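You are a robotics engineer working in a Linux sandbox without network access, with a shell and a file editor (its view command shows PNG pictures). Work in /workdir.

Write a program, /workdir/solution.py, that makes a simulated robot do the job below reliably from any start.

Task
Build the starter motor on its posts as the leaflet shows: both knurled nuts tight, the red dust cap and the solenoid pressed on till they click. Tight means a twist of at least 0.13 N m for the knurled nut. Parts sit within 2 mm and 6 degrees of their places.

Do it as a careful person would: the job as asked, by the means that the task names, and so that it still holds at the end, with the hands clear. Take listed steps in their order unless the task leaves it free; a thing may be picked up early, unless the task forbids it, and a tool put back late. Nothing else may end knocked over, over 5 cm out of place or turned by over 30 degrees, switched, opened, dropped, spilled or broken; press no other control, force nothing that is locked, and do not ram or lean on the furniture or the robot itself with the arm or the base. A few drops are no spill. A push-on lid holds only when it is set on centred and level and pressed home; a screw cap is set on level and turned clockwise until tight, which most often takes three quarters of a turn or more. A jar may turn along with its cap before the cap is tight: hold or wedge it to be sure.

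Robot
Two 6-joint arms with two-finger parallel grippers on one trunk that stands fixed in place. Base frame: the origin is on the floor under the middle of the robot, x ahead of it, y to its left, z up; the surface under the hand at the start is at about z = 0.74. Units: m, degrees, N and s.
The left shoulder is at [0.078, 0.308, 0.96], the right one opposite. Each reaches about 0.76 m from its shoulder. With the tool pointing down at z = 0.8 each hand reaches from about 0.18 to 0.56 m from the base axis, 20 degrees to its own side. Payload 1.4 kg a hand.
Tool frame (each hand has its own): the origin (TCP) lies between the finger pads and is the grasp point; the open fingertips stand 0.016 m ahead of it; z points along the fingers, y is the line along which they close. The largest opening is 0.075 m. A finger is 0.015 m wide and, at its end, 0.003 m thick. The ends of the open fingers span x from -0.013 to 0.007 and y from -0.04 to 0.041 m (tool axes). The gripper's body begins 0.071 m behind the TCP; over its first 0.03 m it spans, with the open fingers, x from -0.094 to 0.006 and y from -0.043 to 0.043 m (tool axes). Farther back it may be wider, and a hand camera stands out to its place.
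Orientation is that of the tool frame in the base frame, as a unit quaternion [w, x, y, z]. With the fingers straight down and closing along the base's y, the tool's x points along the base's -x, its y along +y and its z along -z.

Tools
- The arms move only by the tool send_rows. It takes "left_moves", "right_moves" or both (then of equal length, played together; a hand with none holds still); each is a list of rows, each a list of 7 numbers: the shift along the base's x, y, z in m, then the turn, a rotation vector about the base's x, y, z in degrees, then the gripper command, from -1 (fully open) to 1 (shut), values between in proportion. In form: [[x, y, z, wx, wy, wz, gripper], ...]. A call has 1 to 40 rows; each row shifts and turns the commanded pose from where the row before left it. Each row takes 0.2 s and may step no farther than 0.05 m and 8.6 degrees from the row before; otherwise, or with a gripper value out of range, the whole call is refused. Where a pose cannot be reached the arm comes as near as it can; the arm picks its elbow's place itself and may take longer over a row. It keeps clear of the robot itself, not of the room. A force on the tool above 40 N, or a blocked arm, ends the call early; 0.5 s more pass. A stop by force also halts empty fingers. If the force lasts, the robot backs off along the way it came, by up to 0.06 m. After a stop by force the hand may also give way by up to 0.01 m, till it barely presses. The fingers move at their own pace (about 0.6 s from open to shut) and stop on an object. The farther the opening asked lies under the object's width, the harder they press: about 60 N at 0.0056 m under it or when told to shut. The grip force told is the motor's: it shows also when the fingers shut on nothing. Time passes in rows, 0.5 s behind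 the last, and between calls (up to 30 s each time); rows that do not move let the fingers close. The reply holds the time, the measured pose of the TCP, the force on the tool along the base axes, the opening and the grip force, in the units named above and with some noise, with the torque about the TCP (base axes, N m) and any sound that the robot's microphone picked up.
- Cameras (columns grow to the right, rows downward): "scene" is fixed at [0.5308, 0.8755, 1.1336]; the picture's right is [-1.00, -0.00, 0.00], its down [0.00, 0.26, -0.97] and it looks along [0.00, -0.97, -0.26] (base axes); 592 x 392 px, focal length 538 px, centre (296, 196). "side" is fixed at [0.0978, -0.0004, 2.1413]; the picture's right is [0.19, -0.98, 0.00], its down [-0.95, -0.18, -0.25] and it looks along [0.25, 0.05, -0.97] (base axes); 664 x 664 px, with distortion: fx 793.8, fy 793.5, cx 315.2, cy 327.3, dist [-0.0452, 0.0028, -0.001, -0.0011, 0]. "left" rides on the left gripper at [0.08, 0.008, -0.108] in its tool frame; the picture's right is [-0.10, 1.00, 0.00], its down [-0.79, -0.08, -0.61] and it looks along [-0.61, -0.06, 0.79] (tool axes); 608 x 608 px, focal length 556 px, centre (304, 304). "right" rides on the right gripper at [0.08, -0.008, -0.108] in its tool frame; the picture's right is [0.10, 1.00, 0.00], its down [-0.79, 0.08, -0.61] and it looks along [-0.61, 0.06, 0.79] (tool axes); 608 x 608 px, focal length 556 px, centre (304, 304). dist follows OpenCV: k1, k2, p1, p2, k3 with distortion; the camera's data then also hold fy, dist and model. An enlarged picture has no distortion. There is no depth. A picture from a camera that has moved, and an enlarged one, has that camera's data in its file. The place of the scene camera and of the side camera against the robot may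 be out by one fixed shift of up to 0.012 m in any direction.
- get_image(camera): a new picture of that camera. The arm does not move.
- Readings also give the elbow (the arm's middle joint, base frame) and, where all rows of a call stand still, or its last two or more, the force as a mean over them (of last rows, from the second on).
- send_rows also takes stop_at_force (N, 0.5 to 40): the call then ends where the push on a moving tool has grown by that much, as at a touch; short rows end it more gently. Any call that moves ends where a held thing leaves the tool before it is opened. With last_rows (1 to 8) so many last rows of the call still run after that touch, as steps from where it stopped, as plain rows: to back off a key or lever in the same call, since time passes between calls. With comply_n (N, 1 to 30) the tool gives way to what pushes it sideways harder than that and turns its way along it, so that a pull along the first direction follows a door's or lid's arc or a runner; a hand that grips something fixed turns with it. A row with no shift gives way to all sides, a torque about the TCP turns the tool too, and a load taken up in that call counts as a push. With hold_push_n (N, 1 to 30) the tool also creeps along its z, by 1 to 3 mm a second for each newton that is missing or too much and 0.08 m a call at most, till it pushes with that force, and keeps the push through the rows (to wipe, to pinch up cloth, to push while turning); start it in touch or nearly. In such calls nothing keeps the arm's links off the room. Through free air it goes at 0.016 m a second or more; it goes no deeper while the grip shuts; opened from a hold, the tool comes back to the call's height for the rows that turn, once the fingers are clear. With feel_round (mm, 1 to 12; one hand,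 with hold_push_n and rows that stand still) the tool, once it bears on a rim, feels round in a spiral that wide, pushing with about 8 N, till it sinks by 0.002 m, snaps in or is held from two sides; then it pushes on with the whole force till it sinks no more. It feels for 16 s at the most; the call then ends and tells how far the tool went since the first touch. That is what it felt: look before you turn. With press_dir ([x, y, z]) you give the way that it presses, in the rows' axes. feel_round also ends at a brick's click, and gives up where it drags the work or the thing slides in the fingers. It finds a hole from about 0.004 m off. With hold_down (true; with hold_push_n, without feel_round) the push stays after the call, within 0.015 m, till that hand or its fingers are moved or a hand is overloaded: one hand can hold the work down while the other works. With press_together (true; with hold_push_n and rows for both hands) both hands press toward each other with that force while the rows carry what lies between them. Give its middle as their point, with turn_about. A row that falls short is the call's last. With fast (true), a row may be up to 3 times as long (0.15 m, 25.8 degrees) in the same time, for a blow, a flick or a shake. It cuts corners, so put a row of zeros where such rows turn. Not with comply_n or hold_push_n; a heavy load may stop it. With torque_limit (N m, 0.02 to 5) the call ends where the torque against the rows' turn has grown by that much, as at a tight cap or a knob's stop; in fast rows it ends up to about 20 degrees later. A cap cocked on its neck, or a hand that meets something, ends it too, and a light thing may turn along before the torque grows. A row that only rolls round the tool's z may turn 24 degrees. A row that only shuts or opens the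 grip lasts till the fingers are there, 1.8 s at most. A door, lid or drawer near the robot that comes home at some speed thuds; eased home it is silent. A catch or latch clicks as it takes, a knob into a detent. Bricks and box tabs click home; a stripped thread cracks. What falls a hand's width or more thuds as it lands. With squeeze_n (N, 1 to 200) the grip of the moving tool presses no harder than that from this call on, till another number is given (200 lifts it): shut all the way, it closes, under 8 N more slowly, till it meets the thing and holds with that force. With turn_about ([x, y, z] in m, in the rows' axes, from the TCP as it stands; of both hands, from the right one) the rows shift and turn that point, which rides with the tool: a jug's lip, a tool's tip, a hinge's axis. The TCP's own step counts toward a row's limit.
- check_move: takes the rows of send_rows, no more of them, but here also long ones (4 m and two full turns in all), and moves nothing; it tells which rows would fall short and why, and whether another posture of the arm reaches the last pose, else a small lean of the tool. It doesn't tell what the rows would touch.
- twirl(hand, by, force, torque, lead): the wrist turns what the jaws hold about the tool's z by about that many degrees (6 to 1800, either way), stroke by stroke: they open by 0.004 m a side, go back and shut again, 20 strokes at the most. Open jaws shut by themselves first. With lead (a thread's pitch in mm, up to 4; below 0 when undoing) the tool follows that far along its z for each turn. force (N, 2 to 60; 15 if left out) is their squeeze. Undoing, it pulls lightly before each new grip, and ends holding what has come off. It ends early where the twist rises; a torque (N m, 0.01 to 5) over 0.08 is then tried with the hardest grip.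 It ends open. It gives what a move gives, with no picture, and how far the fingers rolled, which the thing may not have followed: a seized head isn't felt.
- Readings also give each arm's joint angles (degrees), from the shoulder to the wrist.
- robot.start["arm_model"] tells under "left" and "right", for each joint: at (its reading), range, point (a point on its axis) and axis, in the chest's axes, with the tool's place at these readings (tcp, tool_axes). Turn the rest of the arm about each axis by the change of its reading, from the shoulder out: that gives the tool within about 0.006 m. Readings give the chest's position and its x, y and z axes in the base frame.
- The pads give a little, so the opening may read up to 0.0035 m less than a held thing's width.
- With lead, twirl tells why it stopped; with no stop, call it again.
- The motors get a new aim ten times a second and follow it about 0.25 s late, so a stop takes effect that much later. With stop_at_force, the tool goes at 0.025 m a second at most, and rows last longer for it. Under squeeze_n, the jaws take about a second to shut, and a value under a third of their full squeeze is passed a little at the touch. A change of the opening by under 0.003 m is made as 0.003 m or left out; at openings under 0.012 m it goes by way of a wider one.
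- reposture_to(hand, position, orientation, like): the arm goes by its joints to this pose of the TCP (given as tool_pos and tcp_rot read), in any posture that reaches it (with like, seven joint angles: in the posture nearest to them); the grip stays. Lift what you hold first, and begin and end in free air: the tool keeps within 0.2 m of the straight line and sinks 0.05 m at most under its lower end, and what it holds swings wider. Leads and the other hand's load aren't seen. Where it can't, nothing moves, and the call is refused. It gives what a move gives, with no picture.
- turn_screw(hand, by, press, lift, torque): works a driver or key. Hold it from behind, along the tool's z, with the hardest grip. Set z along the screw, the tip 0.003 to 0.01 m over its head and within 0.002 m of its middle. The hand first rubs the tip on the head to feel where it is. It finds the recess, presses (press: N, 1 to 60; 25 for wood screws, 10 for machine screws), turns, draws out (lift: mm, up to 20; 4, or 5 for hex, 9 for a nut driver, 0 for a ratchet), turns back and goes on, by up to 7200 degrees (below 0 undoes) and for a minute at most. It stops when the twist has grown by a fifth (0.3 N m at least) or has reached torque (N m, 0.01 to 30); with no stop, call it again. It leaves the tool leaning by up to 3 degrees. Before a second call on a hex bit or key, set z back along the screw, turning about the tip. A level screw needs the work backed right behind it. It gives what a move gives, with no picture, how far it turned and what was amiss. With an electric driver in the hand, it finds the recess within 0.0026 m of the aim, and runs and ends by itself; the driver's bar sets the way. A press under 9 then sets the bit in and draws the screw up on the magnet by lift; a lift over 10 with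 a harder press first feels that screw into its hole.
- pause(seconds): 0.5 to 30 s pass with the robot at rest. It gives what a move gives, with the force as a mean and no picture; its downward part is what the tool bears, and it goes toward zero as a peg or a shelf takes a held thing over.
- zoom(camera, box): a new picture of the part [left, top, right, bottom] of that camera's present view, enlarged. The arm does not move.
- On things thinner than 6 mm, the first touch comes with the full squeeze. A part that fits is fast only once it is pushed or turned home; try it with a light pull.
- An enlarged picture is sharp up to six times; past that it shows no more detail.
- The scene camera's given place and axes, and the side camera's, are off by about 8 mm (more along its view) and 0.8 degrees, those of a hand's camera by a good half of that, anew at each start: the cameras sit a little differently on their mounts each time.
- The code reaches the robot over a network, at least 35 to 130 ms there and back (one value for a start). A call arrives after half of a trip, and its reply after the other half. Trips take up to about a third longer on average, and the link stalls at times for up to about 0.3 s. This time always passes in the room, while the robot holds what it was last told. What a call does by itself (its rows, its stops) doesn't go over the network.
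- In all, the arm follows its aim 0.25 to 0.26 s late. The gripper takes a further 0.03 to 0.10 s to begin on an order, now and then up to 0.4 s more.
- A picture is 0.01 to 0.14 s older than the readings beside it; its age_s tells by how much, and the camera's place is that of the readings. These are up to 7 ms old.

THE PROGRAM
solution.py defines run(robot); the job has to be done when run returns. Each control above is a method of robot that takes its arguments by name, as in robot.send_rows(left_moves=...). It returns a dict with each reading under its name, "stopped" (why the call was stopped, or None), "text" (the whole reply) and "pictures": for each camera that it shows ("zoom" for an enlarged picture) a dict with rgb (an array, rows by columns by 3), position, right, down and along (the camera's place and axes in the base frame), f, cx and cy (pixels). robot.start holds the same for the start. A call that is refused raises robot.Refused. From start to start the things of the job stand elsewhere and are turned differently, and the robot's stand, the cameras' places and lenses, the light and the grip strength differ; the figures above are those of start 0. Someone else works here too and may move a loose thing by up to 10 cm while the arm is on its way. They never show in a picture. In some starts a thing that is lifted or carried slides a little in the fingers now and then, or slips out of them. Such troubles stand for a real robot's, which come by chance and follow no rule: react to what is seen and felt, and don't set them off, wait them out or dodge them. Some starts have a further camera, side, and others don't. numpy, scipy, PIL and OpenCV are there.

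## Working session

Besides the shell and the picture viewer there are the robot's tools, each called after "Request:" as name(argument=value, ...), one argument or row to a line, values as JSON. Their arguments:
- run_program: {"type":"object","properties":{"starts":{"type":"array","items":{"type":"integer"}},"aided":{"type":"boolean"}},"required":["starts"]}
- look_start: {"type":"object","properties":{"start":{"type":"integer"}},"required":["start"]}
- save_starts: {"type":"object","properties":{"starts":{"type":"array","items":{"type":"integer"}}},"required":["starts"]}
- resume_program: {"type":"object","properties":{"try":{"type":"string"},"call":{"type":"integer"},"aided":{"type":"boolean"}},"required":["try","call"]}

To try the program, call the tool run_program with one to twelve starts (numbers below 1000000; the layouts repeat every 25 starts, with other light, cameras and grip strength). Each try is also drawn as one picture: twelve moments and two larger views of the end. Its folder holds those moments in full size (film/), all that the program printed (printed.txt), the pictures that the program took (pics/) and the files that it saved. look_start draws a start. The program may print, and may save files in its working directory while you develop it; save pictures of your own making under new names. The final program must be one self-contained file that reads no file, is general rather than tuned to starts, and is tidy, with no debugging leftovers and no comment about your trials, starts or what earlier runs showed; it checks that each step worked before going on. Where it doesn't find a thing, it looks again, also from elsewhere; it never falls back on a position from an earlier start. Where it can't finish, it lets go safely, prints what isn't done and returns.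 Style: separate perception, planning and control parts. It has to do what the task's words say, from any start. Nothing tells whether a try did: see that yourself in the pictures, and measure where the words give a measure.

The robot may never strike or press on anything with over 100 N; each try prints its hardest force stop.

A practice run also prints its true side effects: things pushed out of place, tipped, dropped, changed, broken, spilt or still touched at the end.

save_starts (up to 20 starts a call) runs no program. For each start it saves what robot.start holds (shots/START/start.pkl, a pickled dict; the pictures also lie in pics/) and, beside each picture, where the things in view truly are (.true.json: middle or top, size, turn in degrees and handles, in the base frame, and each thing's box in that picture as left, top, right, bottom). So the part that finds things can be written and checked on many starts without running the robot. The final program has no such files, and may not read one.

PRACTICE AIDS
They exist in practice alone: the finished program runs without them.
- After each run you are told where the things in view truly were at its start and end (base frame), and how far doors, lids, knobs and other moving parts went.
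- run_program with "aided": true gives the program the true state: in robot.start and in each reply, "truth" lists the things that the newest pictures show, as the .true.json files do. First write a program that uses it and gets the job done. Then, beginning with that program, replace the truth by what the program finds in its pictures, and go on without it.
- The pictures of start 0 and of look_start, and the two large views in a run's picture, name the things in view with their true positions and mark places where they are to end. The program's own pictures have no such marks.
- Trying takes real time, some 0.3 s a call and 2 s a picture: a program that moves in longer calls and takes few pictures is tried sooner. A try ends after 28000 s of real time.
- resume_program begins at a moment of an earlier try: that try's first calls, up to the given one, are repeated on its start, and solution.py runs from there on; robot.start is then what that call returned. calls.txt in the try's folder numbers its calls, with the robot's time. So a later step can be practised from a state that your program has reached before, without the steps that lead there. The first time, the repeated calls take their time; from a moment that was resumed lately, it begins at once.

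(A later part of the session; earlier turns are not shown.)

```bash
cd /workdir; cp src_041/*.py src/; cat scratch/e1.py; cat tools/sub.py; wc -l src/*.py
```

```text
import sys; sys.path.insert(0,'/workdir/tools')
from sub import *
# ---- part models
sub('d','STUD, SEAT, PIN_CIRCLE = 38.0, -58.0, 13.7','STUD, SEAT, PIN_CIRCLE = 38.0, -58.0, 13.5')
between('d','PINION = Kind(','FORK = Kind(','''PINION = Kind("pinion drive", [Tube(12.8, 0, 14.1, "dark", 5.2, rough=1.2), Tube(18, 14.1, 34.4, "brass", 5.2, (0.4, 0.4)),
                               Tube(11, 34.4, 41.9, "dark", 5.2, (0, 0.3, 0, 1.5))],
              [Hold(22, 34.4, 42), Hold(36, 14, 34)], 180)
''')
between('d','RING = Kind(','PLANET = Kind(','''RING = Kind("ring gear", [Tube(26, 0, 3.9, "blue", 5.2, (0.6, 0, 0, 1.6)), Tube(26, 3.9, 20, "blue", 22.2, (0, 0, 0, 1)),
                          Tube(22.2, 3.9, 16, "blue", 21.4, outline=False)], [Hold(52, 1, 20), *walls(3.8, 5, 20, 24.1)], 55)
CARRIER = Kind("planet carrier", [Tube(5, 0, 55, "steel", bevels=(2,)), Tube(18.95, 55, 58.9, "steel", bevels=(0.6, 0.6))]
               + [Tube(2.45, 58.9, 67.1, "steel", bevels=(0, 0.6), at=heading(a)[:2] * PIN_CIRCLE) for a in THIRDS],
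               [Hold(37.9, 55.3, 58.7), Hold(10, 2, 55)], 50, period=120, stands=False, lying_tilt=76)
''')
between('d','ARMATURE = Kind(','LABEL = ','''ARMATURE = Kind("armature", [Tube(5.2, 0, 8.8, "dark", rough=0.5), Tube(5.1, 8.8, 24.3, "steel"),
                             Tube(18.7, 24.3, 32.2, "copper", rough=0.5), Tube(21.3, 32.2, 64.3, "dark", rough=0.4),
                             Tube(18.7, 64.3, 71, "copper", rough=0.5), Tube(12.4, 71, 87, "copper", rough=0.3),
                             Tube(4, 87, 102, "steel", bevels=(0, 1.2))],
                [Hold(24.6, 71, 87), Hold(42.4, 32, 64), Hold(8, 87, 101)], 480, squeeze=60, stands=False)
''')
between('d','BRUSH_PLATE = Kind(','CAP = Kind(','''BRUSH_PLATE = Kind("brush plate", [Tube(26, 0, 4, "brown", 13.25, (1,)), Tube(30, 4, 6, "brown", 13.25, (0.4, 0.4))]
                   + [box(14.75, 23.75, -5, 5, 6, 14, "gold", yaw=a) for a in QUARTERS]
                   + [box(12.9, 14.75, -3.75, 3.75, 7.5, 13, "black", yaw=a) for a in QUARTERS],
                   [Hold(47.5, 6, 14, turns=QUARTERS), Hold(60, 4, 6)], 30, period=90, lying_tilt=0)
BRACKET = Kind("end bracket", [Tube(29.9, 0, 10, "steel", 26.5, (0.4, 0.3)), Tube(29.9, 10, 14, "steel", 4.26, (0.3, 0.4)),
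                               Tube(9.9, 14, 24, "steel", 4.26, (0, 0.4))]
               + [Tube(7.95, 8, 14, "steel", 3.3, (0.3, 0.3), at=(k * STUD, 0), notch=(90 + 90 * k, 40)) for k in (-1, 1)]
               + [box(k * 28, k * 33, -6.5, 6.5, 8, 14, "steel") for k in (-1, 1)],
               [Hold(20, 14, 24), Hold(60, 0, 14)], 90, period=180, lying_tilt=0)
''')
sub('d','bevels=(0.5, 1.3)), Tube(4, 34, 45,','bevels=(1, 1.3)), Tube(3.9, 34, 45,')
sub('d','Tube(6.2, 0, 20.6, "dark", 5, rough=0.3)','Tube(6.05, 0, 20.6, "dark", 5.05, rough=0.3)')
between('d','SOLENOID = Kind(','HOLDERS = ','''SOLENOID = Kind("solenoid", [Tube(21, 0, 48, "brass", 11.35, (0.3, 0.3, 2)), Tube(20, 48, 62, "black", 0, (0, 2))]
                + [prism([heading(a)[:2] * 6.4 + (k * 10, 0) for a in range(0, 360, 60)], 62, 65.8, "copper") for k in (-1, 1)]
                + [Tube(3.4, 65.8, 72.6, "copper", at=(k * 10, 0)) for k in (-1, 1)], [Hold(42, 0, 48)], 300, period=180, squeeze=60)
''')
sub('d','[Gate(57.2, 0, 2.2)]','[Gate(58, 0, 2.2)]')
sub('d','Step(BRUSH_PLATE, (0, 0, 140, 45)','Step(BRUSH_PLATE, (0, 0, 139, 45)')
sub('d','[Gate(163, 7, 1.3)]','[Gate(162, 8, 1.3)]')
sub('d','''# tilts: how the tool may lean against the part's axis.''','''# tilts: how the tool may lean against the part's axis. lean: how far the part is held leaning toward the motor's axis.''')
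sub('d','"kind seat gates slide base tilts", defaults=(None, ANY_TILT))','"kind seat gates slide base tilts lean", defaults=(None, ANY_TILT, 0))')
sub('d','(-45, -10)) for a in THIRDS]','(-45, -10), 7) for a in THIRDS]')
# ---- world
sub('g','box(20, 130, -420, 420, 780, 838, "black")]\n              + [Tube(65, 838, 1010,','box(20, 140, -420, 420, 790, 870, "black")]\n              + [Tube(65, 870, 1010,')
sub('g','return [(HOLDERS, self.bench)] + [(LEAFLET','return [(HOLDERS, self.bench), (MOUNT, np.eye(4))] + [(LEAFLET')
sub('h','Obstacles(world.bodies(without=thing) + [(MOUNT, np.eye(4))])','Obstacles(world.bodies(without=thing))')
sub('i','Obstacles(world.bodies() + [(MOUNT, np.eye(4))])','Obstacles(world.bodies())')
sub('g','''    def motor_shape(self''','''    def leaning(self, step, seat):
        """A seat's pose, tipped as its step's part is when the hand brings it."""
        axis = cross(seat[:3, 3] - self.bench[:3, 3], EZ)
        return turned_about(seat, turn(axis, step.lean), seat[:3, 3]) if step.lean else seat

    def motor_shape(self''')
sub('g','''WRIST_BALL = np.array([-44, 0, -235, 62]) * MM
''','''WRIST_REACH = 0.118
# These cover the wrist's motors, in the frame of the link that the hand hinges on, and the end of the forearm.
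WRIST_BALLS = np.array([(-52, 0, 0, 34), (-69, 0, 0, 37), (-66, 0, -26, 38), (0, -12, -74, 42), (0, 12, -74, 42)]) * MM
FOREARM_BALLS = np.array([(0, 0, -55, 42), (0, 0, -110, 42)]) * MM


def wrist_balls(hand, tools):
    """Centres (n, m, 3) and radii of balls that cover an arm's wrist when its hand is at some poses."""
    q, hinges = solve_joints(hand, tools)[0], transformed(tools, WRIST_IN_TOOL[None])
    link, forearm = (ARM_STANDS[hand][:3, :3] @ Rotation.from_euler("ZY", np.c_[-SIDE[hand] * q[:, 0], pitch], degrees=True).as_matrix()
                     for pitch in (q[:, 1:4].sum(1), q[:, 1:3].sum(1) - FOREARM_BEND))
    offsets = [WRIST_BALLS[:, :3] @ link.transpose(0, 2, 1),
               FOREARM_BALLS[:, :3] @ forearm.transpose(0, 2, 1) - WRIST_LINK * link[:, None, :, 2]]
    return hinges + np.concatenate(offsets, 1), np.r_[WRIST_BALLS[:, 3], FOREARM_BALLS[:, 3]]
''')
sub('g','balls = np.vstack([HAND_BALLS, WRIST_BALL])','balls = np.vstack([HAND_BALLS, [*WRIST_IN_TOOL, WRIST_REACH]])')
sub('g','''    """Bodies, each a (shape, pose), that a hand has to keep clear of."""

    def __init__(self, bodies):
        self.bodies = bodies
''','''    """Bodies, each a (shape, pose), that a hand has to keep clear of, and the height of the floor under them."""

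    def __init__(self, bodies, floor=0.0):
        self.bodies, self.floor = bodies, floor
''')
sub('g','''        return least


def trunk_gap''','''        return least

    def tree(self):
        return KDTree(self.points.reshape(-1, 3), balanced_tree=False)

    def wrist_clearance(self, hand, tools):
        centres, radii = wrist_balls(hand, tools)
        distances = self.tree.query(centres, distance_upper_bound=0.08)[0]
        return (np.minimum(distances, centres[..., 2] - self.floor) - radii).min(1)


def trunk_gap''')
sub('a','from scipy.spatial.transform import Rotation','from scipy.spatial import KDTree\nfrom scipy.spatial.transform import Rotation')
sub('g','''    return np.vstack([links, apply(tool, HAND_BALLS[:, :3])]), np.r_[np.full(len(links), 0.062), HAND_BALLS[:, 3]]''',
'''    links = np.vstack([links, joints[4] + SIDE[hand] * axes[4] * 0.045])
    return np.vstack([links, apply(tool, HAND_BALLS[:, :3])]), np.r_[np.full(len(links), 0.062), HAND_BALLS[:, 3]]''')
sub('g','''    tool, joints, _ = arm_chain(hand, q)
    links =''','''    tool, joints, axes = arm_chain(hand, q)
    links =''')
sub('g','''        return self.motor(without) + [thing.body for thing in self.loose if thing is not without] + self.fixtures
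''','''        return self.motor(without) + [thing.body for thing in self.loose if thing is not without] + self.fixtures

    def obstacles(self, without=None):
        return Obstacles(self.bodies(without), self.board_top)
''')
sub('h','Obstacles(world.bodies(without=thing))','world.obstacles(without=thing)')
sub('i','Obstacles(world.bodies())','world.obstacles()')
sub('i','Obstacles(world.bodies(without=nut))','world.obstacles(without=nut)')
# ---- grasps
sub('h','''def end_for_end(kind):''','''def spun_toward(kind, T, other):
    """Of the poses in which a part looks as it does at T, the one that is turned most like another."""
    poses = T @ spins(np.arange(0, 360, kind.period or 2))
    return poses[np.einsum("nij,ij->n", poses[:, :3, :3], other[:3, :3]).argmax()]


def end_for_end(kind):''')
sub('h','''    good = length >= least
    if good.any():
        good[good] = Obstacles([(kind.shape, np.eye(4))]).clearance(tools[good], width + 2 * MM, width + 4 * MM, enough=MM) > 0.3 * MM
''','''    part = Obstacles([(kind.shape, np.eye(4))])

    def clear(rows, *misses):
        for miss in misses:
            if rows.any():
                rows[rows] = part.clearance(raised(tools[rows], EZ * miss * MM), width + 2 * MM, width + 4 * MM, enough=MM) > 0.3 * MM
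        return rows

    good = clear(length >= least, 0)
    forgiving = clear(good.copy(), -1.2, 1.2)
''')
sub('h','''+ 0.4 * bool(hold.at[1] and not hold.turns)
''','''+ 0.5 * ~forgiving
    cost += 0.4 * bool(hold.at[1] and not hold.turns)
''')
sub('h','''        self.T, self.up, self.step, self.grips = T, T[2, :3], step, grips or grips_of(self.thing.kind)
''','''        self.T, self.up, self.step, self.grips = T, T[2, :3], step, grips or grips_of(self.thing.kind)
''')
sub('i','there = Site(setting, world.seat(step), step)','there = Site(setting, world.leaning(step, world.seat(step)), step)')
sub('h','''            rows = rows[transformed(tools[rows], gripper_points(self.grips.width[rows]))[..., 2].min(1) > self.T[2, 3] + PLANET_LEAD]
        cost[rows] = reach_cost(hand, tools[rows]) * (1 + self.grips.shallow[rows])
''','''            rows = rows[transformed(self.grips.tools[rows], gripper_points(self.grips.width[rows]))[..., 2].min(1) > PLANET_LEAD]
        cost[rows] = reach_cost(hand, tools[rows]) * (1 + self.grips.shallow[rows])
        if self.step and kind is PLANET:
            cost += 0.06 * np.maximum(-15 - self.grips.tilt, 0)
''')
sub('h','''        rows = np.array([k for k in rows[:8] if (hand, k) not in self.checked])
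''','''        cramped = self.others.wrist_clearance(hand, self.tools(rows)) < 2 * MM
        if cramped.any():
            self.costs[hand][rows[cramped]] = np.inf
            return None
        rows = np.array([k for k in rows[:8] if (hand, k) not in self.checked])
''')
sub('h','''        room = np.min([some.clearance(tools, opening, opening, load) for some in obstacles], 0)
''','''        room = np.min([obstacles[0].wrist_clearance(hand, tools)] + [some.clearance(tools, opening, opening, load) for some in obstacles], 0)
''')
sub('i','''        room = np.minimum(room, trunk_gap(self.hand, tools) + 10 * MM)
''','''        room = np.min([room, trunk_gap(self.hand, tools) + 10 * MM, self.obstacles.wrist_clearance(self.hand, tools)], 0)
''')
sub('i','''    usable = costs < 2.5
''','''    usable = (costs < 2.5) & (obstacles.wrist_clearance(hand, tools) > 5 * MM)
''')
# ---- arms
sub('j','''class Lost(Stuck):''','''class BadGrip(Stuck):
    """A part can't be put in its place as the hand holds it."""


class Lost(Stuck):''')
sub('j','''            trouble = reply["stopped"] or ("out of reach" in reply["text"] and "a pose was out of reach")
''','''            trouble = reply["stopped"] or any(words in reply["text"] for words in ("out of reach", "leant on"))
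''')
sub('j','''if "stopped" in line or "out of reach" in line])''','''if "stopped" in line or "out of reach" in line or "leant" in line])''')
# ---- sight
sub('k','''        occluders += [(thing.kind.shape, world.bench @ thing.T) for thing in world.built
                      if thing.kind in LOOSELY_SEATED or thing is without]
''','''        unsure = [thing for thing in world.built if thing.kind in LOOSELY_SEATED] + [without] * bool(without)
        occluders += [(thing.kind.shape, world.bench @ thing.T) for thing in unsure]
''')
def sub(f,a,b):
    f='/workdir/'+f if '/' in f else '/workdir/src/'+[x for x in __import__('os').listdir('/workdir/src') if x.startswith(f+'_')][0]
    s=open(f).read(); assert s.count(a)==1,(f,s.count(a),a); open(f,'w').write(s.replace(a,b))
def between(f,a,z,b):
    f='/workdir/'+f if '/' in f else '/workdir/src/'+[x for x in __import__('os').listdir('/workdir/src') if x.startswith(f+'_')][0]
    s=open(f).read(); assert s.count(a)==1,(f,s.count(a),a); i=s.index(a); j=s.index(z,i+1) if z else len(s); open(f,'w').write(s[:i]+b+s[j:])
   104 src/a_geometry.py
    89 src/b_kinematics.py
   300 src/c_solids.py
   162 src/d_parts.py
     2 src/devnote.py
   274 src/e_fitting.py
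   116 src/ee_colours.py
   132 src/f_calibration.py
   231 src/g_world.py
   321 src/h_grasps.py
   272 src/i_routes.py
   277 src/j_arms.py
   238 src/k_sight.py
   293 src/l_survey.py
   112 src/m_mover.py
   122 src/mm_scout.py
   163 src/n_handling.py
   366 src/o_insertion.py
   197 src/p_job.py
  3771 total
```

```bash
cd /workdir; sed -i "s/between('d','RING = Kind(','PLANET = Kind('/between('d','RING = Kind(\"ring','PLANET = Kind('/" scratch/e1.py; python3 scratch/e1.py; diff -rq src src_041
```

```text
Files src/a_geometry.py and src_041/a_geometry.py differ
Files src/d_parts.py and src_041/d_parts.py differ
Files src/g_world.py and src_041/g_world.py differ
Files src/h_grasps.py and src_041/h_grasps.py differ
Files src/i_routes.py and src_041/i_routes.py differ
Files src/j_arms.py and src_041/j_arms.py differ
Files src/k_sight.py and src_041/k_sight.py differ
```

```bash
cd /workdir; cat src/n_handling.py src/o_insertion.py
```

```text
from mm_scout import *


class Skill:
    """Something that one hand does in the course of a transfer."""

    def __init__(self, job, hand):
        self.rig, self.sight, self.mover, self.world = job.rig, job.sight, job.mover, job.world
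        self.hand, self.arm = hand, job.rig.arms[hand]

    @property
    def tool(self):
        return self.rig.tool(self.hand)

    def release(self, opening, way):
        self.arm.exit = [self.tool[:3, 3] + way]
        self.rig.let_go(self.hand, opening)
        self.rig.go_straight(self.hand, raised(self.tool, way), 0.012)
        self.arm.exit = []


class Picking(Skill):
    """Takes up a loose part."""

    def __init__(self, job, transfer):
        super().__init__(job, transfer.hand)
        self.site, self.take, self.thing = transfer.source, transfer.take, transfer.source.thing
        self.grip, self.planned = self.site.grips.tools[self.take.index], self.site.tools(self.take.index)

    @property
    def goal(self):
        return self.thing.T @ self.grip

    def locate(self):
        """Measures the part from where the hand's camera is."""
        thing, kind = self.thing, self.thing.kind
        view = self.sight.picture(self.hand, thing.middle, kind.shape.radius + 15 * MM)
        occluders = self.world.bodies(without=thing)
        fit = self.sight.measure_thing(thing, view, 10)
        turned = refined(kind, fit.T, [view], occluders, stiffness((2, 2, 0.7), (2, 2, 10)))
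        if gap(turned.T, fit.T)[1] > 10 and support(kind, turned, [view], occluders) > 1.08 * support(kind, fit, [view], occluders):
            fit = turned
        note("locate", [view], [(kind.shape, fit.seen_at)], fit=fit, moved=motion_between(thing.T, fit.T, thing.middle), paint=round(painted(kind, fit, [view], occluders), 2))
        if fit.score < 0.35 or credit_for(kind, fit, [view], occluders) < 0.27:
            self.world.doubt(thing)
            raise Lost(kind, thing.middle, "is not where it was")
        thing.T, self.arm.fix = fit.T, fit.T @ inv(fit.seen_at[0])

    def inspect(self):
        thing, skin = self.thing, self.thing.kind.shape.skin

        def preference(lines):
            length = np.linalg.norm(lines, axis=1)
            return 4 * length + np.abs(lines[:, 2] / length + 0.75)

        if not self.mover.look_from(self.hand, apply(thing.T, skin[::len(skin) // 20 + 1]), (0.18, 0.23, 0.3), preference,
                                    self.world.bodies(without=thing)):
            raise Stuck(f"the {thing.kind.name} can't be seen")
        self.locate()

    def approach(self):
        """Brings the open hand to the start of its way in, measuring the part from as near as it can."""
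        hand, take = self.hand, self.take
        nearer = [raised(self.goal, unit(take.way) * d) for d in np.arange(min(np.linalg.norm(take.way), 0.05), 0.012, -0.005)]
        shares = [self.sight.would_show(hand, tool, take.opening, self.thing) for tool in nearer]
        self.mover.make_room(hand, [self.goal, raised(self.goal, take.way)])
        if max(shares) < 0.5:
            self.inspect()
        self.mover.go_to(hand, raised(self.goal, take.way), take.opening)
        self.arm.exit = [self.tool[:3, 3]]
        if max(shares) >= 0.5:
            lookout = next(tool for tool, share in zip(nearer, shares) if share > max(shares) - 0.1)
            if gap(lookout, self.tool)[0] > 8 * MM:
                self.rig.go_straight(hand, lookout, 0.02, rest=1, free=True)
            self.locate()
        distance, angle = gap(self.goal, self.planned)
        if distance > 9 * MM or angle > 12:
            raise Stuck(f"the {self.thing.kind.name} lies otherwise than was planned for")

    def feel_ground(self):
        """Sets the open fingertips lightly on the ground round the part, to learn how high the hand truly is."""
        rig, hand, arm = self.rig, self.hand, self.arm
        spot = self.thing.middle - EZ * self.thing.kind.height / 2

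        def over_ground(tool):
            return apply(tool, gripper_points(np.array([arm.width]))[0])[:, 2].min() - spot[2]

        sink = jacobian(hand, rig.joints(hand), spot)[2, 1]
        rig.go_straight(hand, raised(self.goal, -EZ * (over_ground(self.goal) + 3 * MM)), 0.006, rest=1)
        for _ in range(4):
            before = over_ground(self.tool)
            rig.step_joints(hand, SHOULDER_JOINT * 3 * MM / -sink, rest=1)
            error = over_ground(self.tool)
            note("touch", before=before / MM, error=error / MM, strain=arm.strain)
            if before - error < 0.7 * MM and arm.strain[1] > 0.25:
                break
        line = spot - apply(self.tool, self.rig.calibration.mount(hand)[:3, 3])
        arm.fix = shifted(arm.fix, line / -line[2] * np.clip(error + 0.2 * MM, -3.5 * MM, 3.5 * MM))
        rig.go_straight(hand, self.goal, 0.006, rest=2, free=True)

    def run(self):
        rig, hand, arm, thing, take, grips = self.rig, self.hand, self.arm, self.thing, self.take, self.site.grips
        self.approach()
        rig.go_straight(hand, raised(self.goal, unit(take.way) * 4 * MM), 0.015, rest=2, free=True)
        if grips.shallow[take.index]:
            self.feel_ground()
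        tolerances = (1.0, 1.0, 0.4, 3, 3, 4) if grips.shallow[take.index] else (1.3, 1.3, 1.0, 2, 2, 3)
        rig.settle(hand, self.goal, EZ * 13 * MM, tolerances, 7)
        note("at grip", miss=motion_between(self.tool, self.goal, self.goal[:3, 3]))
        rig.shut(hand, thing.kind.squeeze)
        note("shut", width=arm.width, miss=motion_between(self.tool, self.goal, self.goal[:3, 3]))
        width = grips.width[take.index]
        if abs(arm.width - width + 1.2 * MM) > 3.5 * MM or arm.width < 0.4 * width:
            self.release(take.opening, take.way)
            raise Stuck(f"the grip has missed the {thing.kind.name}")
        held = inv(self.tool) @ thing.T
        arm.hold(Load(thing.kind, shifted(held, EY * (inv(self.grip) - held)[1, 3]), grips.listed[grips.group[take.index]]))
        self.world.loose.remove(thing)
        lifted = raised(self.tool, EZ * self.site.headroom)
        arm.exit = [lifted[:3, 3], lifted[:3, 3] + take.carry]
        rig.go_straight(hand, lifted, 0.008)
        rig.go_straight(hand, raised(lifted, take.carry), 0.015)
        arm.exit = []


class Placing(Skill):
    """Puts down what a hand holds."""

    def __init__(self, job, transfer):
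        super().__init__(job, transfer.hand)
        self.site, self.give, self.load = transfer.target, transfer.give, self.arm.load
        self.planned = self.site.tools(self.give.index)
        if self.load.kind.flips and (self.planned @ self.load.T)[:3, 2] @ self.site.T[:3, 2] < 0:
            self.load.T = self.load.T @ end_for_end(self.load.kind)

    def tool_for(self, T):
        """The tool pose that has the part at a pose, turned about its axis as near as it can be to the plan."""
        tools = T @ spins(np.arange(0, 360, self.load.kind.period or 2)) @ inv(self.load.T)
        return tools[np.einsum("nij,ij->n", tools[:, :3, :3], self.planned[:3, :3]).argmax()]


class SettingDown(Placing):
    """Sets a part down on the board, to be gripped anew."""

    def run(self):
        rig, hand, arm, give = self.rig, self.hand, self.arm, self.give
        goal = self.tool_for(self.site.T)
        above = raised(goal, EZ * self.site.headroom)
        self.mover.make_room(hand, [goal, raised(above, give.carry)])
        self.mover.go_to(hand, raised(above, give.carry))
        arm.exit = [above[:3, 3], self.tool[:3, 3]]
        rig.go_straight(hand, above, 0.012, rest=2, free=True)
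        rig.settle(hand, above, self.load.middle, (4, 4, 3, 1.5, 1.5, 5), 2)
        rig.go_straight(hand, raised(goal, -EZ * 2 * MM), 0.004, rest=1)
        sink = jacobian(hand, rig.joints(hand), apply(goal, self.load.middle))[2, 1]
        for _ in range(5):
            before = self.tool[2, 3]
            rig.step_joints(hand, SHOULDER_JOINT * 3 * MM / -sink, rest=1)
            note("set", over=(self.tool[2, 3] - goal[2, 3]) / MM, strain=arm.strain)
            if before - self.tool[2, 3] < MM and arm.strain[1] > 0.25:
                break
        self.world.loose.append(Thing(self.load.kind, come_to_rest(self.world, self.load.kind, self.tool @ self.load.T)))
        self.release(give.opening, give.way)
from n_handling import *


class Insertion(Placing):
    """Takes a held part down onto its seat, watched by both hands' cameras. Heights are in mm above the board."""

    def __init__(self, job, transfer):
        super().__init__(job, transfer)
        self.step = self.site.step
        self.gate = self.step.gates[0]
        self.last = self.step.seat[2] + self.give.lift / MM
        self.watchers, self.steady, self.base_turns = [self.hand], False, [0]

    @property
    def seat(self):
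        """The seat, right under the middle of the tight spot that is next."""
        drift = self.world.drift(self.step, self.gate.height + self.gate.lead)
        return shifted(self.world.bench @ seat_pose(self.step), drift * self.gate.on_base)

    def tool_at(self, height):
        return raised(self.tool_for(self.seat), EZ * (height - self.step.seat[2]) * MM)

    def offset(self, lead=0):
        """Where a point on the part's axis is: its miss across, and the height of the foot."""
        point = apply(inv(self.seat) @ self.tool @ self.load.T, EZ * lead * MM) / MM
        return point + EZ * (self.step.seat[2] - lead)

    @property
    def height(self):
        return self.offset()[2]

    def point(self, height):
        return self.seat[:3, 3] + EZ * (height - self.step.seat[2]) * MM

    def look(self, height):
        """Measures the part against the motor."""
        views, load = self.sight.motor_views(self.watchers, self.point(height)), self.load
        fit = self.sight.measure_load(self.hand, views, self.steady)
        if self.step.base:
            self.sight.measure_built(self.world.built_part(self.step.base), views, self.base_turns)
        note("load", views, [(load.kind.shape, fit.seen_at), (self.world.motor_shape(), [self.world.bench] * 2)], fit=fit,
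             anchors=np.array([v.anchor_score for v in views]), moved=motion_between(self.tool @ load.T, fit.T, fit.T[:3, 3]))
        if not any(view.anchored for view in views):
            raise Stuck("the motor can't be made out")
        if fit.score > 0.4:
            load.T, load.score, self.steady = inv(self.tool) @ fit.T, fit.score, True
        elif fit.count > 20:
            raise Stuck(f"the {load.kind.name} can't be made out in the hand")

    def check_way(self):
        """Makes sure that the hand still has room on the way down, with the part lying in it as it does."""
        tools = np.array([self.tool_at(height) for height in np.linspace(self.gate.height + 3, self.last, 5)])
        width = self.load.width
        if self.site.others.clearance(tools, width, width, enough=MM).min() < -1.2 * MM or solve_joints(self.hand, tools)[1].min() < 1.5:
            raise Stuck(f"the {self.load.kind.name} has shifted in the hand")

    def align(self, above, aside):
        """Brings the part to a height over the next tight spot, so placed that the shoulder alone will swing it in."""
        height, lead, play, _ = self.gate
        rig, hand, dropped = self.rig, self.hand, self.last > height + 1
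        if self.height > above + 10:
            rig.go_straight(hand, self.tool_at(above + 5), 0.008, rest=2, free=True)
        across = max((0.45 if dropped else 0.55) * play, 0.35)
        tolerances = across, across, min(above - height - 1, 1.6), 2.0, 2.0, 1.5 if self.step.kind.period else 10
        for attempt in range(4 if dropped else 3):
            self.look(height + lead)
            self.check_way()
            sink = jacobian(hand, rig.joints(hand), self.point(height + lead))[:3, 1]
            goal = raised(self.tool_at(above), (sink / sink[2] * [1, 1, 0] * (above - height) * (not dropped) + aside) * MM)
            point = apply(self.load.T, EZ * lead * MM)
            note("miss", miss=rig.miss(hand, goal, point, tolerances) * in_metres(tolerances), foot=self.offset(lead))
            if rig.is_within(hand, goal, point, np.multiply(tolerances, 1.25 + 0.15 * attempt)):
                break
            rig.settle(hand, goal, point, tolerances, 7 if dropped else 5)

    def swing_down(self, depth, strain=0.7):
        """Lowers the part with the shoulder alone, until it is at a depth or bears on something."""
        rig, arm = self.rig, self.arm
        for _ in range(5):
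            sink = jacobian(self.hand, rig.joints(self.hand), self.point(self.height))[2, 1]
            if self.height < depth + 1 or (arm.way[1] > 0 and arm.strain[1] > strain):
                break
            rig.step_joints(self.hand, SHOULDER_JOINT * min(self.height - depth, 6) * MM / -sink, rest=1)
            note("swing", foot=self.offset(), strain=arm.strain)
        return self.height < depth + 1.4

    def wiggle(self, push, radius):
        """Bears down lightly and circles about the seat's axis."""
        self.arm.push, centre = push, self.tool_at(self.height)
        circle = [raised(centre, heading(a) * radius * MM * min(a / 270, 1, (900 - a) / 180)) for a in range(45, 901, 45)]
        self.rig.follow(self.hand, circle, rest=1)
        self.arm.push = 0.0
        note("wiggle", foot=self.offset(), strain=self.arm.strain)

    def enter(self, gate, depth):
        """Takes the part through a tight spot, feeling round for it where it does not go in at once."""
        self.gate = gate
        above = max(np.clip(self.height, gate.height + 2, gate.height + 3), self.last)
        for attempt, aside in enumerate((0 * EX, 0 * EX, EY, -EY, -EX, EX)):
            self.align(above, aside * gate.play)
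            if self.last > gate.height + 1 or self.goes_in(depth, attempt):
                return
            self.rig.go_straight(self.hand, self.tool_at(above + 1), 0.004, rest=1)
            self.steady = False
        raise Stuck(f"the {self.load.kind.name} does not go in")

    def goes_in(self, depth, attempt):
        if not self.swing_down(depth):
            self.wiggle(min(1.5 + attempt, 4), min(2 + 0.7 * attempt, 4))
        return self.height < depth + 1.4

    def lower(self):
        """Lets the part down where it is guided."""
        if self.last >= self.step.gates[-1].height - 2.5:
            return
        enough = self.last + (2.5 if self.give.lift else 1.0)
        if self.height > enough + 3:
            self.rig.go_straight(self.hand, self.tool_at(self.last), 0.005, rest=1)
            note("down", foot=self.offset(), strain=self.arm.strain)
        for push in (1.5, 3):
            if self.height > enough and not self.swing_down(enough - 1.5):
                self.wiggle(push, 1.5)
        if self.height > max(self.last, self.step.seat[2] + self.step.slide) + 3.5:
            raise Stuck(f"the {self.load.kind.name} does not go down")

    def approach(self):
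        hand, kind, first = self.hand, self.step.kind, self.gate.height
        hover, lowest = self.tool_at(first + 12), self.tool_at(self.last)
        sweep = np.array([raised(hover, self.give.carry), hover, lowest, raised(lowest, self.give.way)])
        self.mover.go_to(hand, sweep[0])
        self.mover.make_room(hand, sweep[:2])
        self.arm.exit = [tool[:3, 3] for tool in sweep[1::-1]]
        self.rig.go_straight(hand, hover, 0.012, rest=2, free=True)
        points = [heading(a) * kind.shape.girth + EZ * z for a in range(0, 360, 45) for z in (0.003, kind.height / 2)]
        self.watchers = self.mover.watch(hand, self.point(first + 3) + np.array(points), self.tool_at(first + 3), sweep)

    def descend(self):
        gates = self.step.gates
        for gate, floor in zip(gates, [gate.height + 2 for gate in gates[1:]] + [self.last]):
            if self.height > gate.height - 1 and self.last < gate.height + 4:
                self.enter(gate, max(gate.height - 3.5, floor, self.last))
        self.lower()

    def run(self):
        """Returns views of the seat after the hand has left it."""
        self.approach()
        self.descend()
        self.release(self.give.opening, self.give.way)
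        return self.sight.motor_views(self.watchers, self.point(self.step.seat[2] + self.step.kind.height / MM))


class PlanetInsertion(Insertion):
    """A planet is let go once it is seen to have caught its pin, since the ring's rim stops the fingers there."""

    def __init__(self, job, transfer):
        super().__init__(job, transfer)
        self.rim, self.pin = self.step.gates
        self.last = self.pin.height - 2

    def look(self, height):
        super().look(height)
        fingertips = apply(inv(self.load.T), gripper_points(np.array([self.arm.width]))[0])[:, 2].min() / MM
        self.last = max(self.rim.height - fingertips, self.pin.height - 2.5)

    def check_way(self):
        if self.last > self.pin.height - 0.7:
            raise Stuck("the planet gear lies too deep in the hand")
        super().check_way()

    def has_caught(self):
        self.steady = False
        self.look(self.pin.height)
        x, y, height = self.offset()
        tilt = angle_between((self.tool @ self.load.T)[:3, 2], EZ)
        note("caught?", foot=self.offset(), tilt=tilt, last=self.last)
        return self.steady and self.load.score > 0.5 and height < self.pin.height - 0.45 and math.hypot(x, y) < 1.0 and tilt < 8

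    def turn_carrier(self):
        """Cranks the carrier round to its place by the pin that the planet has caught. Tells whether it still has it."""
        carrier = self.world.built_part(CARRIER)
        for _ in range(5 * (self.world.count_built(PLANET) < 2)):
            error = yaw_of(carrier.T[:3, 0])
            if abs(error) < 3:
                break
            by = np.clip(-error, -15, 15)
            arm = self.seat[:3, 3] - self.world.bench[:3, 3]
            goal = raised(self.tool_at(self.last + 0.3), turn(EZ, by + 1.5 * np.sign(by)) @ arm - arm)
            self.rig.settle(self.hand, goal, self.load.T[:3, 3], (0.5, 0.5, 0.7, 3, 3, 10))
            self.base_turns = np.linspace(0, 1.2 * by, 5)
            caught, self.base_turns = self.has_caught(), [0]
            note("crank", before=error, after=yaw_of(carrier.T[:3, 0]))
            if not caught:
                return False
        return True

    def descend(self):
        for attempt in range(16):
            self.gate = self.rim if self.height > self.rim.height - 0.5 else self.pin
            above = self.gate.height + 2.5
            if self.height < above - 1.3:
                self.rig.go_straight(self.hand, raised(self.tool, EZ * (above - self.height) * MM), 0.004, rest=1)
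            self.align(above, heading(137 * attempt) * 0.35 * (attempt > 3))
            self.swing_down(self.pin.height + 2 if self.gate is self.rim else self.last - 1, strain=0.45)
            if self.height < self.pin.height + 0.2 and self.has_caught() and self.turn_carrier():
                return
        raise Stuck("the planet gear does not catch its pin")


class PressFit(Insertion):
    """A part that is pressed on till it clicks."""

    def goes_in(self, depth, attempt):
        if not self.swing_down(depth):
            self.wiggle(2 + attempt / 2, 2)
        return self.height < max(self.gate.height - 1.5, depth + 1.4)

    def lower(self):
        rig, hand, arm, seat = self.rig, self.hand, self.arm, self.step.seat[2]
        rig.heard = ""
        if self.height > seat + 10:
            rig.go_straight(hand, self.tool_at(seat + 6), 0.005, rest=1)
            note("down", foot=self.offset(), strain=arm.strain)
        self.swing_down(seat)
        if self.height > seat + 5:
            self.wiggle(3, 1.5)
        for push in range(3, 37, 3):
            before = self.offset()
            if "snap" in rig.heard:
                break
            if push == 18:
                rig.play({hand: [arm.aim]}, squeeze_n=max(self.load.kind.squeeze, 40))
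            arm.push = push
            rig.play({hand: [arm.aim]}, pace=0.2, rest=1)
            note("press", push=push, foot=self.offset(), strain=arm.strain, F=rig.reply[hand + "_wrist_force"], heard=rig.heard)
            if np.linalg.norm(self.offset() - before) > 9 or math.hypot(*self.offset()[:2]) > 4 + 0.15 * push:
                break
        arm.push = 0.0
        rig.play({hand: [arm.aim]}, pace=0.3, rest=1)
        if "snap" not in rig.heard:
            self.look(seat + 5)
            if self.height > seat + 0.7:
                raise Stuck(f"the {self.load.kind.name} has not clicked")


class NutInsertion(Insertion):
    """A nut is set on the end of its stud, where the thread begins."""

    THREAD = 164.5

    def goes_in(self, depth, attempt):
        if not self.swing_down(self.THREAD):
            self.wiggle(min(1.5 + attempt, 4), min(1.5 + 0.7 * attempt, 4))
        return self.height < self.THREAD + 2

    def lower(self):
        pass


INSERTIONS = {PLANET: PlanetInsertion, CAP: PressFit, SOLENOID: PressFit, NUT: NutInsertion}


class Tightening(Skill):
    """Turns a nut down its stud, in strokes about the stud's axis. Heights are in mm above the nut's seat."""

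    PITCH, CLEAR, TIGHT = 1.0, 0.15, 0.18

    def __init__(self, job, step, nut):
        self.seat, self.nut = job.world.seat(step), nut
        self.axis = np.r_[self.seat[:2, 3], job.world.board_top]
        plan = best_stroke(job.world, self.axis, nut)
        if plan is None:
            raise Stuck("there is no way to turn the nut")
        hand, self.stroke, self.entry = plan
        super().__init__(job, hand)
        self.watchers, self.height, self.at = [hand], 0.0, self.entry

    def tools(self, rows, lift=0.0):
        return raised(self.stroke[rows], np.multiply.outer(self.height + lift, EZ * MM))

    def look(self):
        views = self.sight.motor_views(self.watchers, apply(self.world.bench, self.nut.middle), without=self.nut)
        fit = self.sight.measure_nut(self.nut, views)
        note("nut", views, [(NUT.shape, fit.seen_at)], fit=fit, moved=motion_between(self.seat, fit.T, self.seat[:3, 3]), anchors=np.array([v.anchor_score for v in views]))
        if fit.score > 0.5 and any(view.anchored for view in views):
            self.height = (fit.T[2, 3] - self.seat[2, 3]) / MM
            self.nut.T = inv(self.world.bench) @ shifted(self.seat, EZ * self.height * MM)

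    def swing(self, to, lift=0.0, **options):
        """Turns the hand to a pose of the stroke, rising on the way by lift."""
        if to != self.at:
            rows = [*range(self.at, to, 4 if to > self.at else -4)[1:], to]
            self.rig.follow(self.hand, self.tools(rows, lift * (np.array(rows) != to)), pace=3.0, fast=True, rest=1, **options)
            self.at = to

    def take_hold(self, squeeze):
        self.swing(0, lift=3, free=True)
        self.rig.settle(self.hand, self.tools(0), EZ * 12 * MM, (2.2, 2.2, 1.3, 3, 3, 5), 4)
        self.rig.shut(self.hand, squeeze)
        if abs(self.arm.width - 16.6 * MM) > 2 * MM:
            raise Stuck("the grip has missed the nut")

    def turn(self, rows):
        """Turns the nut on by some poses of the stroke. Tells the twist there, beyond that of a nut that runs free."""
        to = min(self.at + rows, len(self.stroke) - 1)
        self.height -= (to - self.at) * STROKE_STEP / 360 * self.PITCH
        self.swing(to)
        twist = self.rig.reply[self.hand + "_torque"][2]
        note("turn", at=to, h=round(self.height, 2), w=self.arm.width, T=twist, s6=round(self.arm.strain[5], 2), heard=self.rig.heard)
        return twist - np.median(self.arm.free_twists or [0.04])

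    def let_go(self, look):
        self.rig.let_go(self.hand, NUT_OPENING)
        if look:
            self.swing(0, lift=3, free=True)
            self.look()

    def approach(self):
        above = raised(self.stroke[self.entry], EZ * NUT_HEADROOM)
        sweep = np.r_[self.stroke[::6], self.stroke[-1:], above[None]]
        self.mover.make_room(self.hand, sweep)
        self.mover.go_to(self.hand, above, NUT_OPENING)
        points = self.seat[:3, 3] + np.array([heading(a) * 10 + EZ * z for a in range(0, 360, 45) for z in (2, 11)]) * MM
        self.watchers = self.mover.watch(self.hand, points, self.stroke[0], sweep)
        self.look()
        self.rig.settle(self.hand, above, EZ * 12 * MM, (2.5, 2.5, 5, 3, 3, 5), 3)
        self.arm.exit = [above[:3, 3]]
        self.rig.go_straight(self.hand, self.tools(self.entry), 0.012, rest=2, free=True)

    def run_down(self):
        """Spins the nut in whole strokes with a light grip, until it is just clear of its seat."""
        seen = self.height
        for stroke in range(48):
            rows = int((self.height - self.CLEAR) / self.PITCH * 360 / STROKE_STEP)
            if rows < 12:
                return
            self.take_hold(10 + 5 * (stroke // 16))
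            self.turn(rows)
            self.arm.free_twists.append(self.rig.reply[self.hand + "_torque"][2])
            look = stroke % 4 == 3 or rows <= self.at
            self.let_go(look)
            if stroke % 12 == 11:
                if self.height > seen - 0.5:
                    break
                seen = self.height
        raise Stuck("the nut does not run down its stud")

    def pull_tight(self):
        """Turns the nut in short steps until the twist has risen, and then on until the jaws have slipped round it."""
        for stroke in range(8):
            self.take_hold(32 + 7 * (stroke // 3))
            twists = []
            while self.at < len(self.stroke) - 1 and max(twists[:-3], default=0) < self.TIGHT:
                twists.append(self.turn(3))
            self.let_go(look=True)
            if max(twists[:-2], default=0) >= self.TIGHT and self.height < 0.8:
                return
        raise Stuck("the nut does not get tight")

    def run(self, tight):
        self.approach()
        self.run_down()
        if tight:
            self.pull_tight()
        self.swing(self.entry, lift=3, free=True)
        self.rig.go_straight(self.hand, raised(self.stroke[self.entry], EZ * NUT_HEADROOM), 0.012)
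        self.arm.exit = []
```

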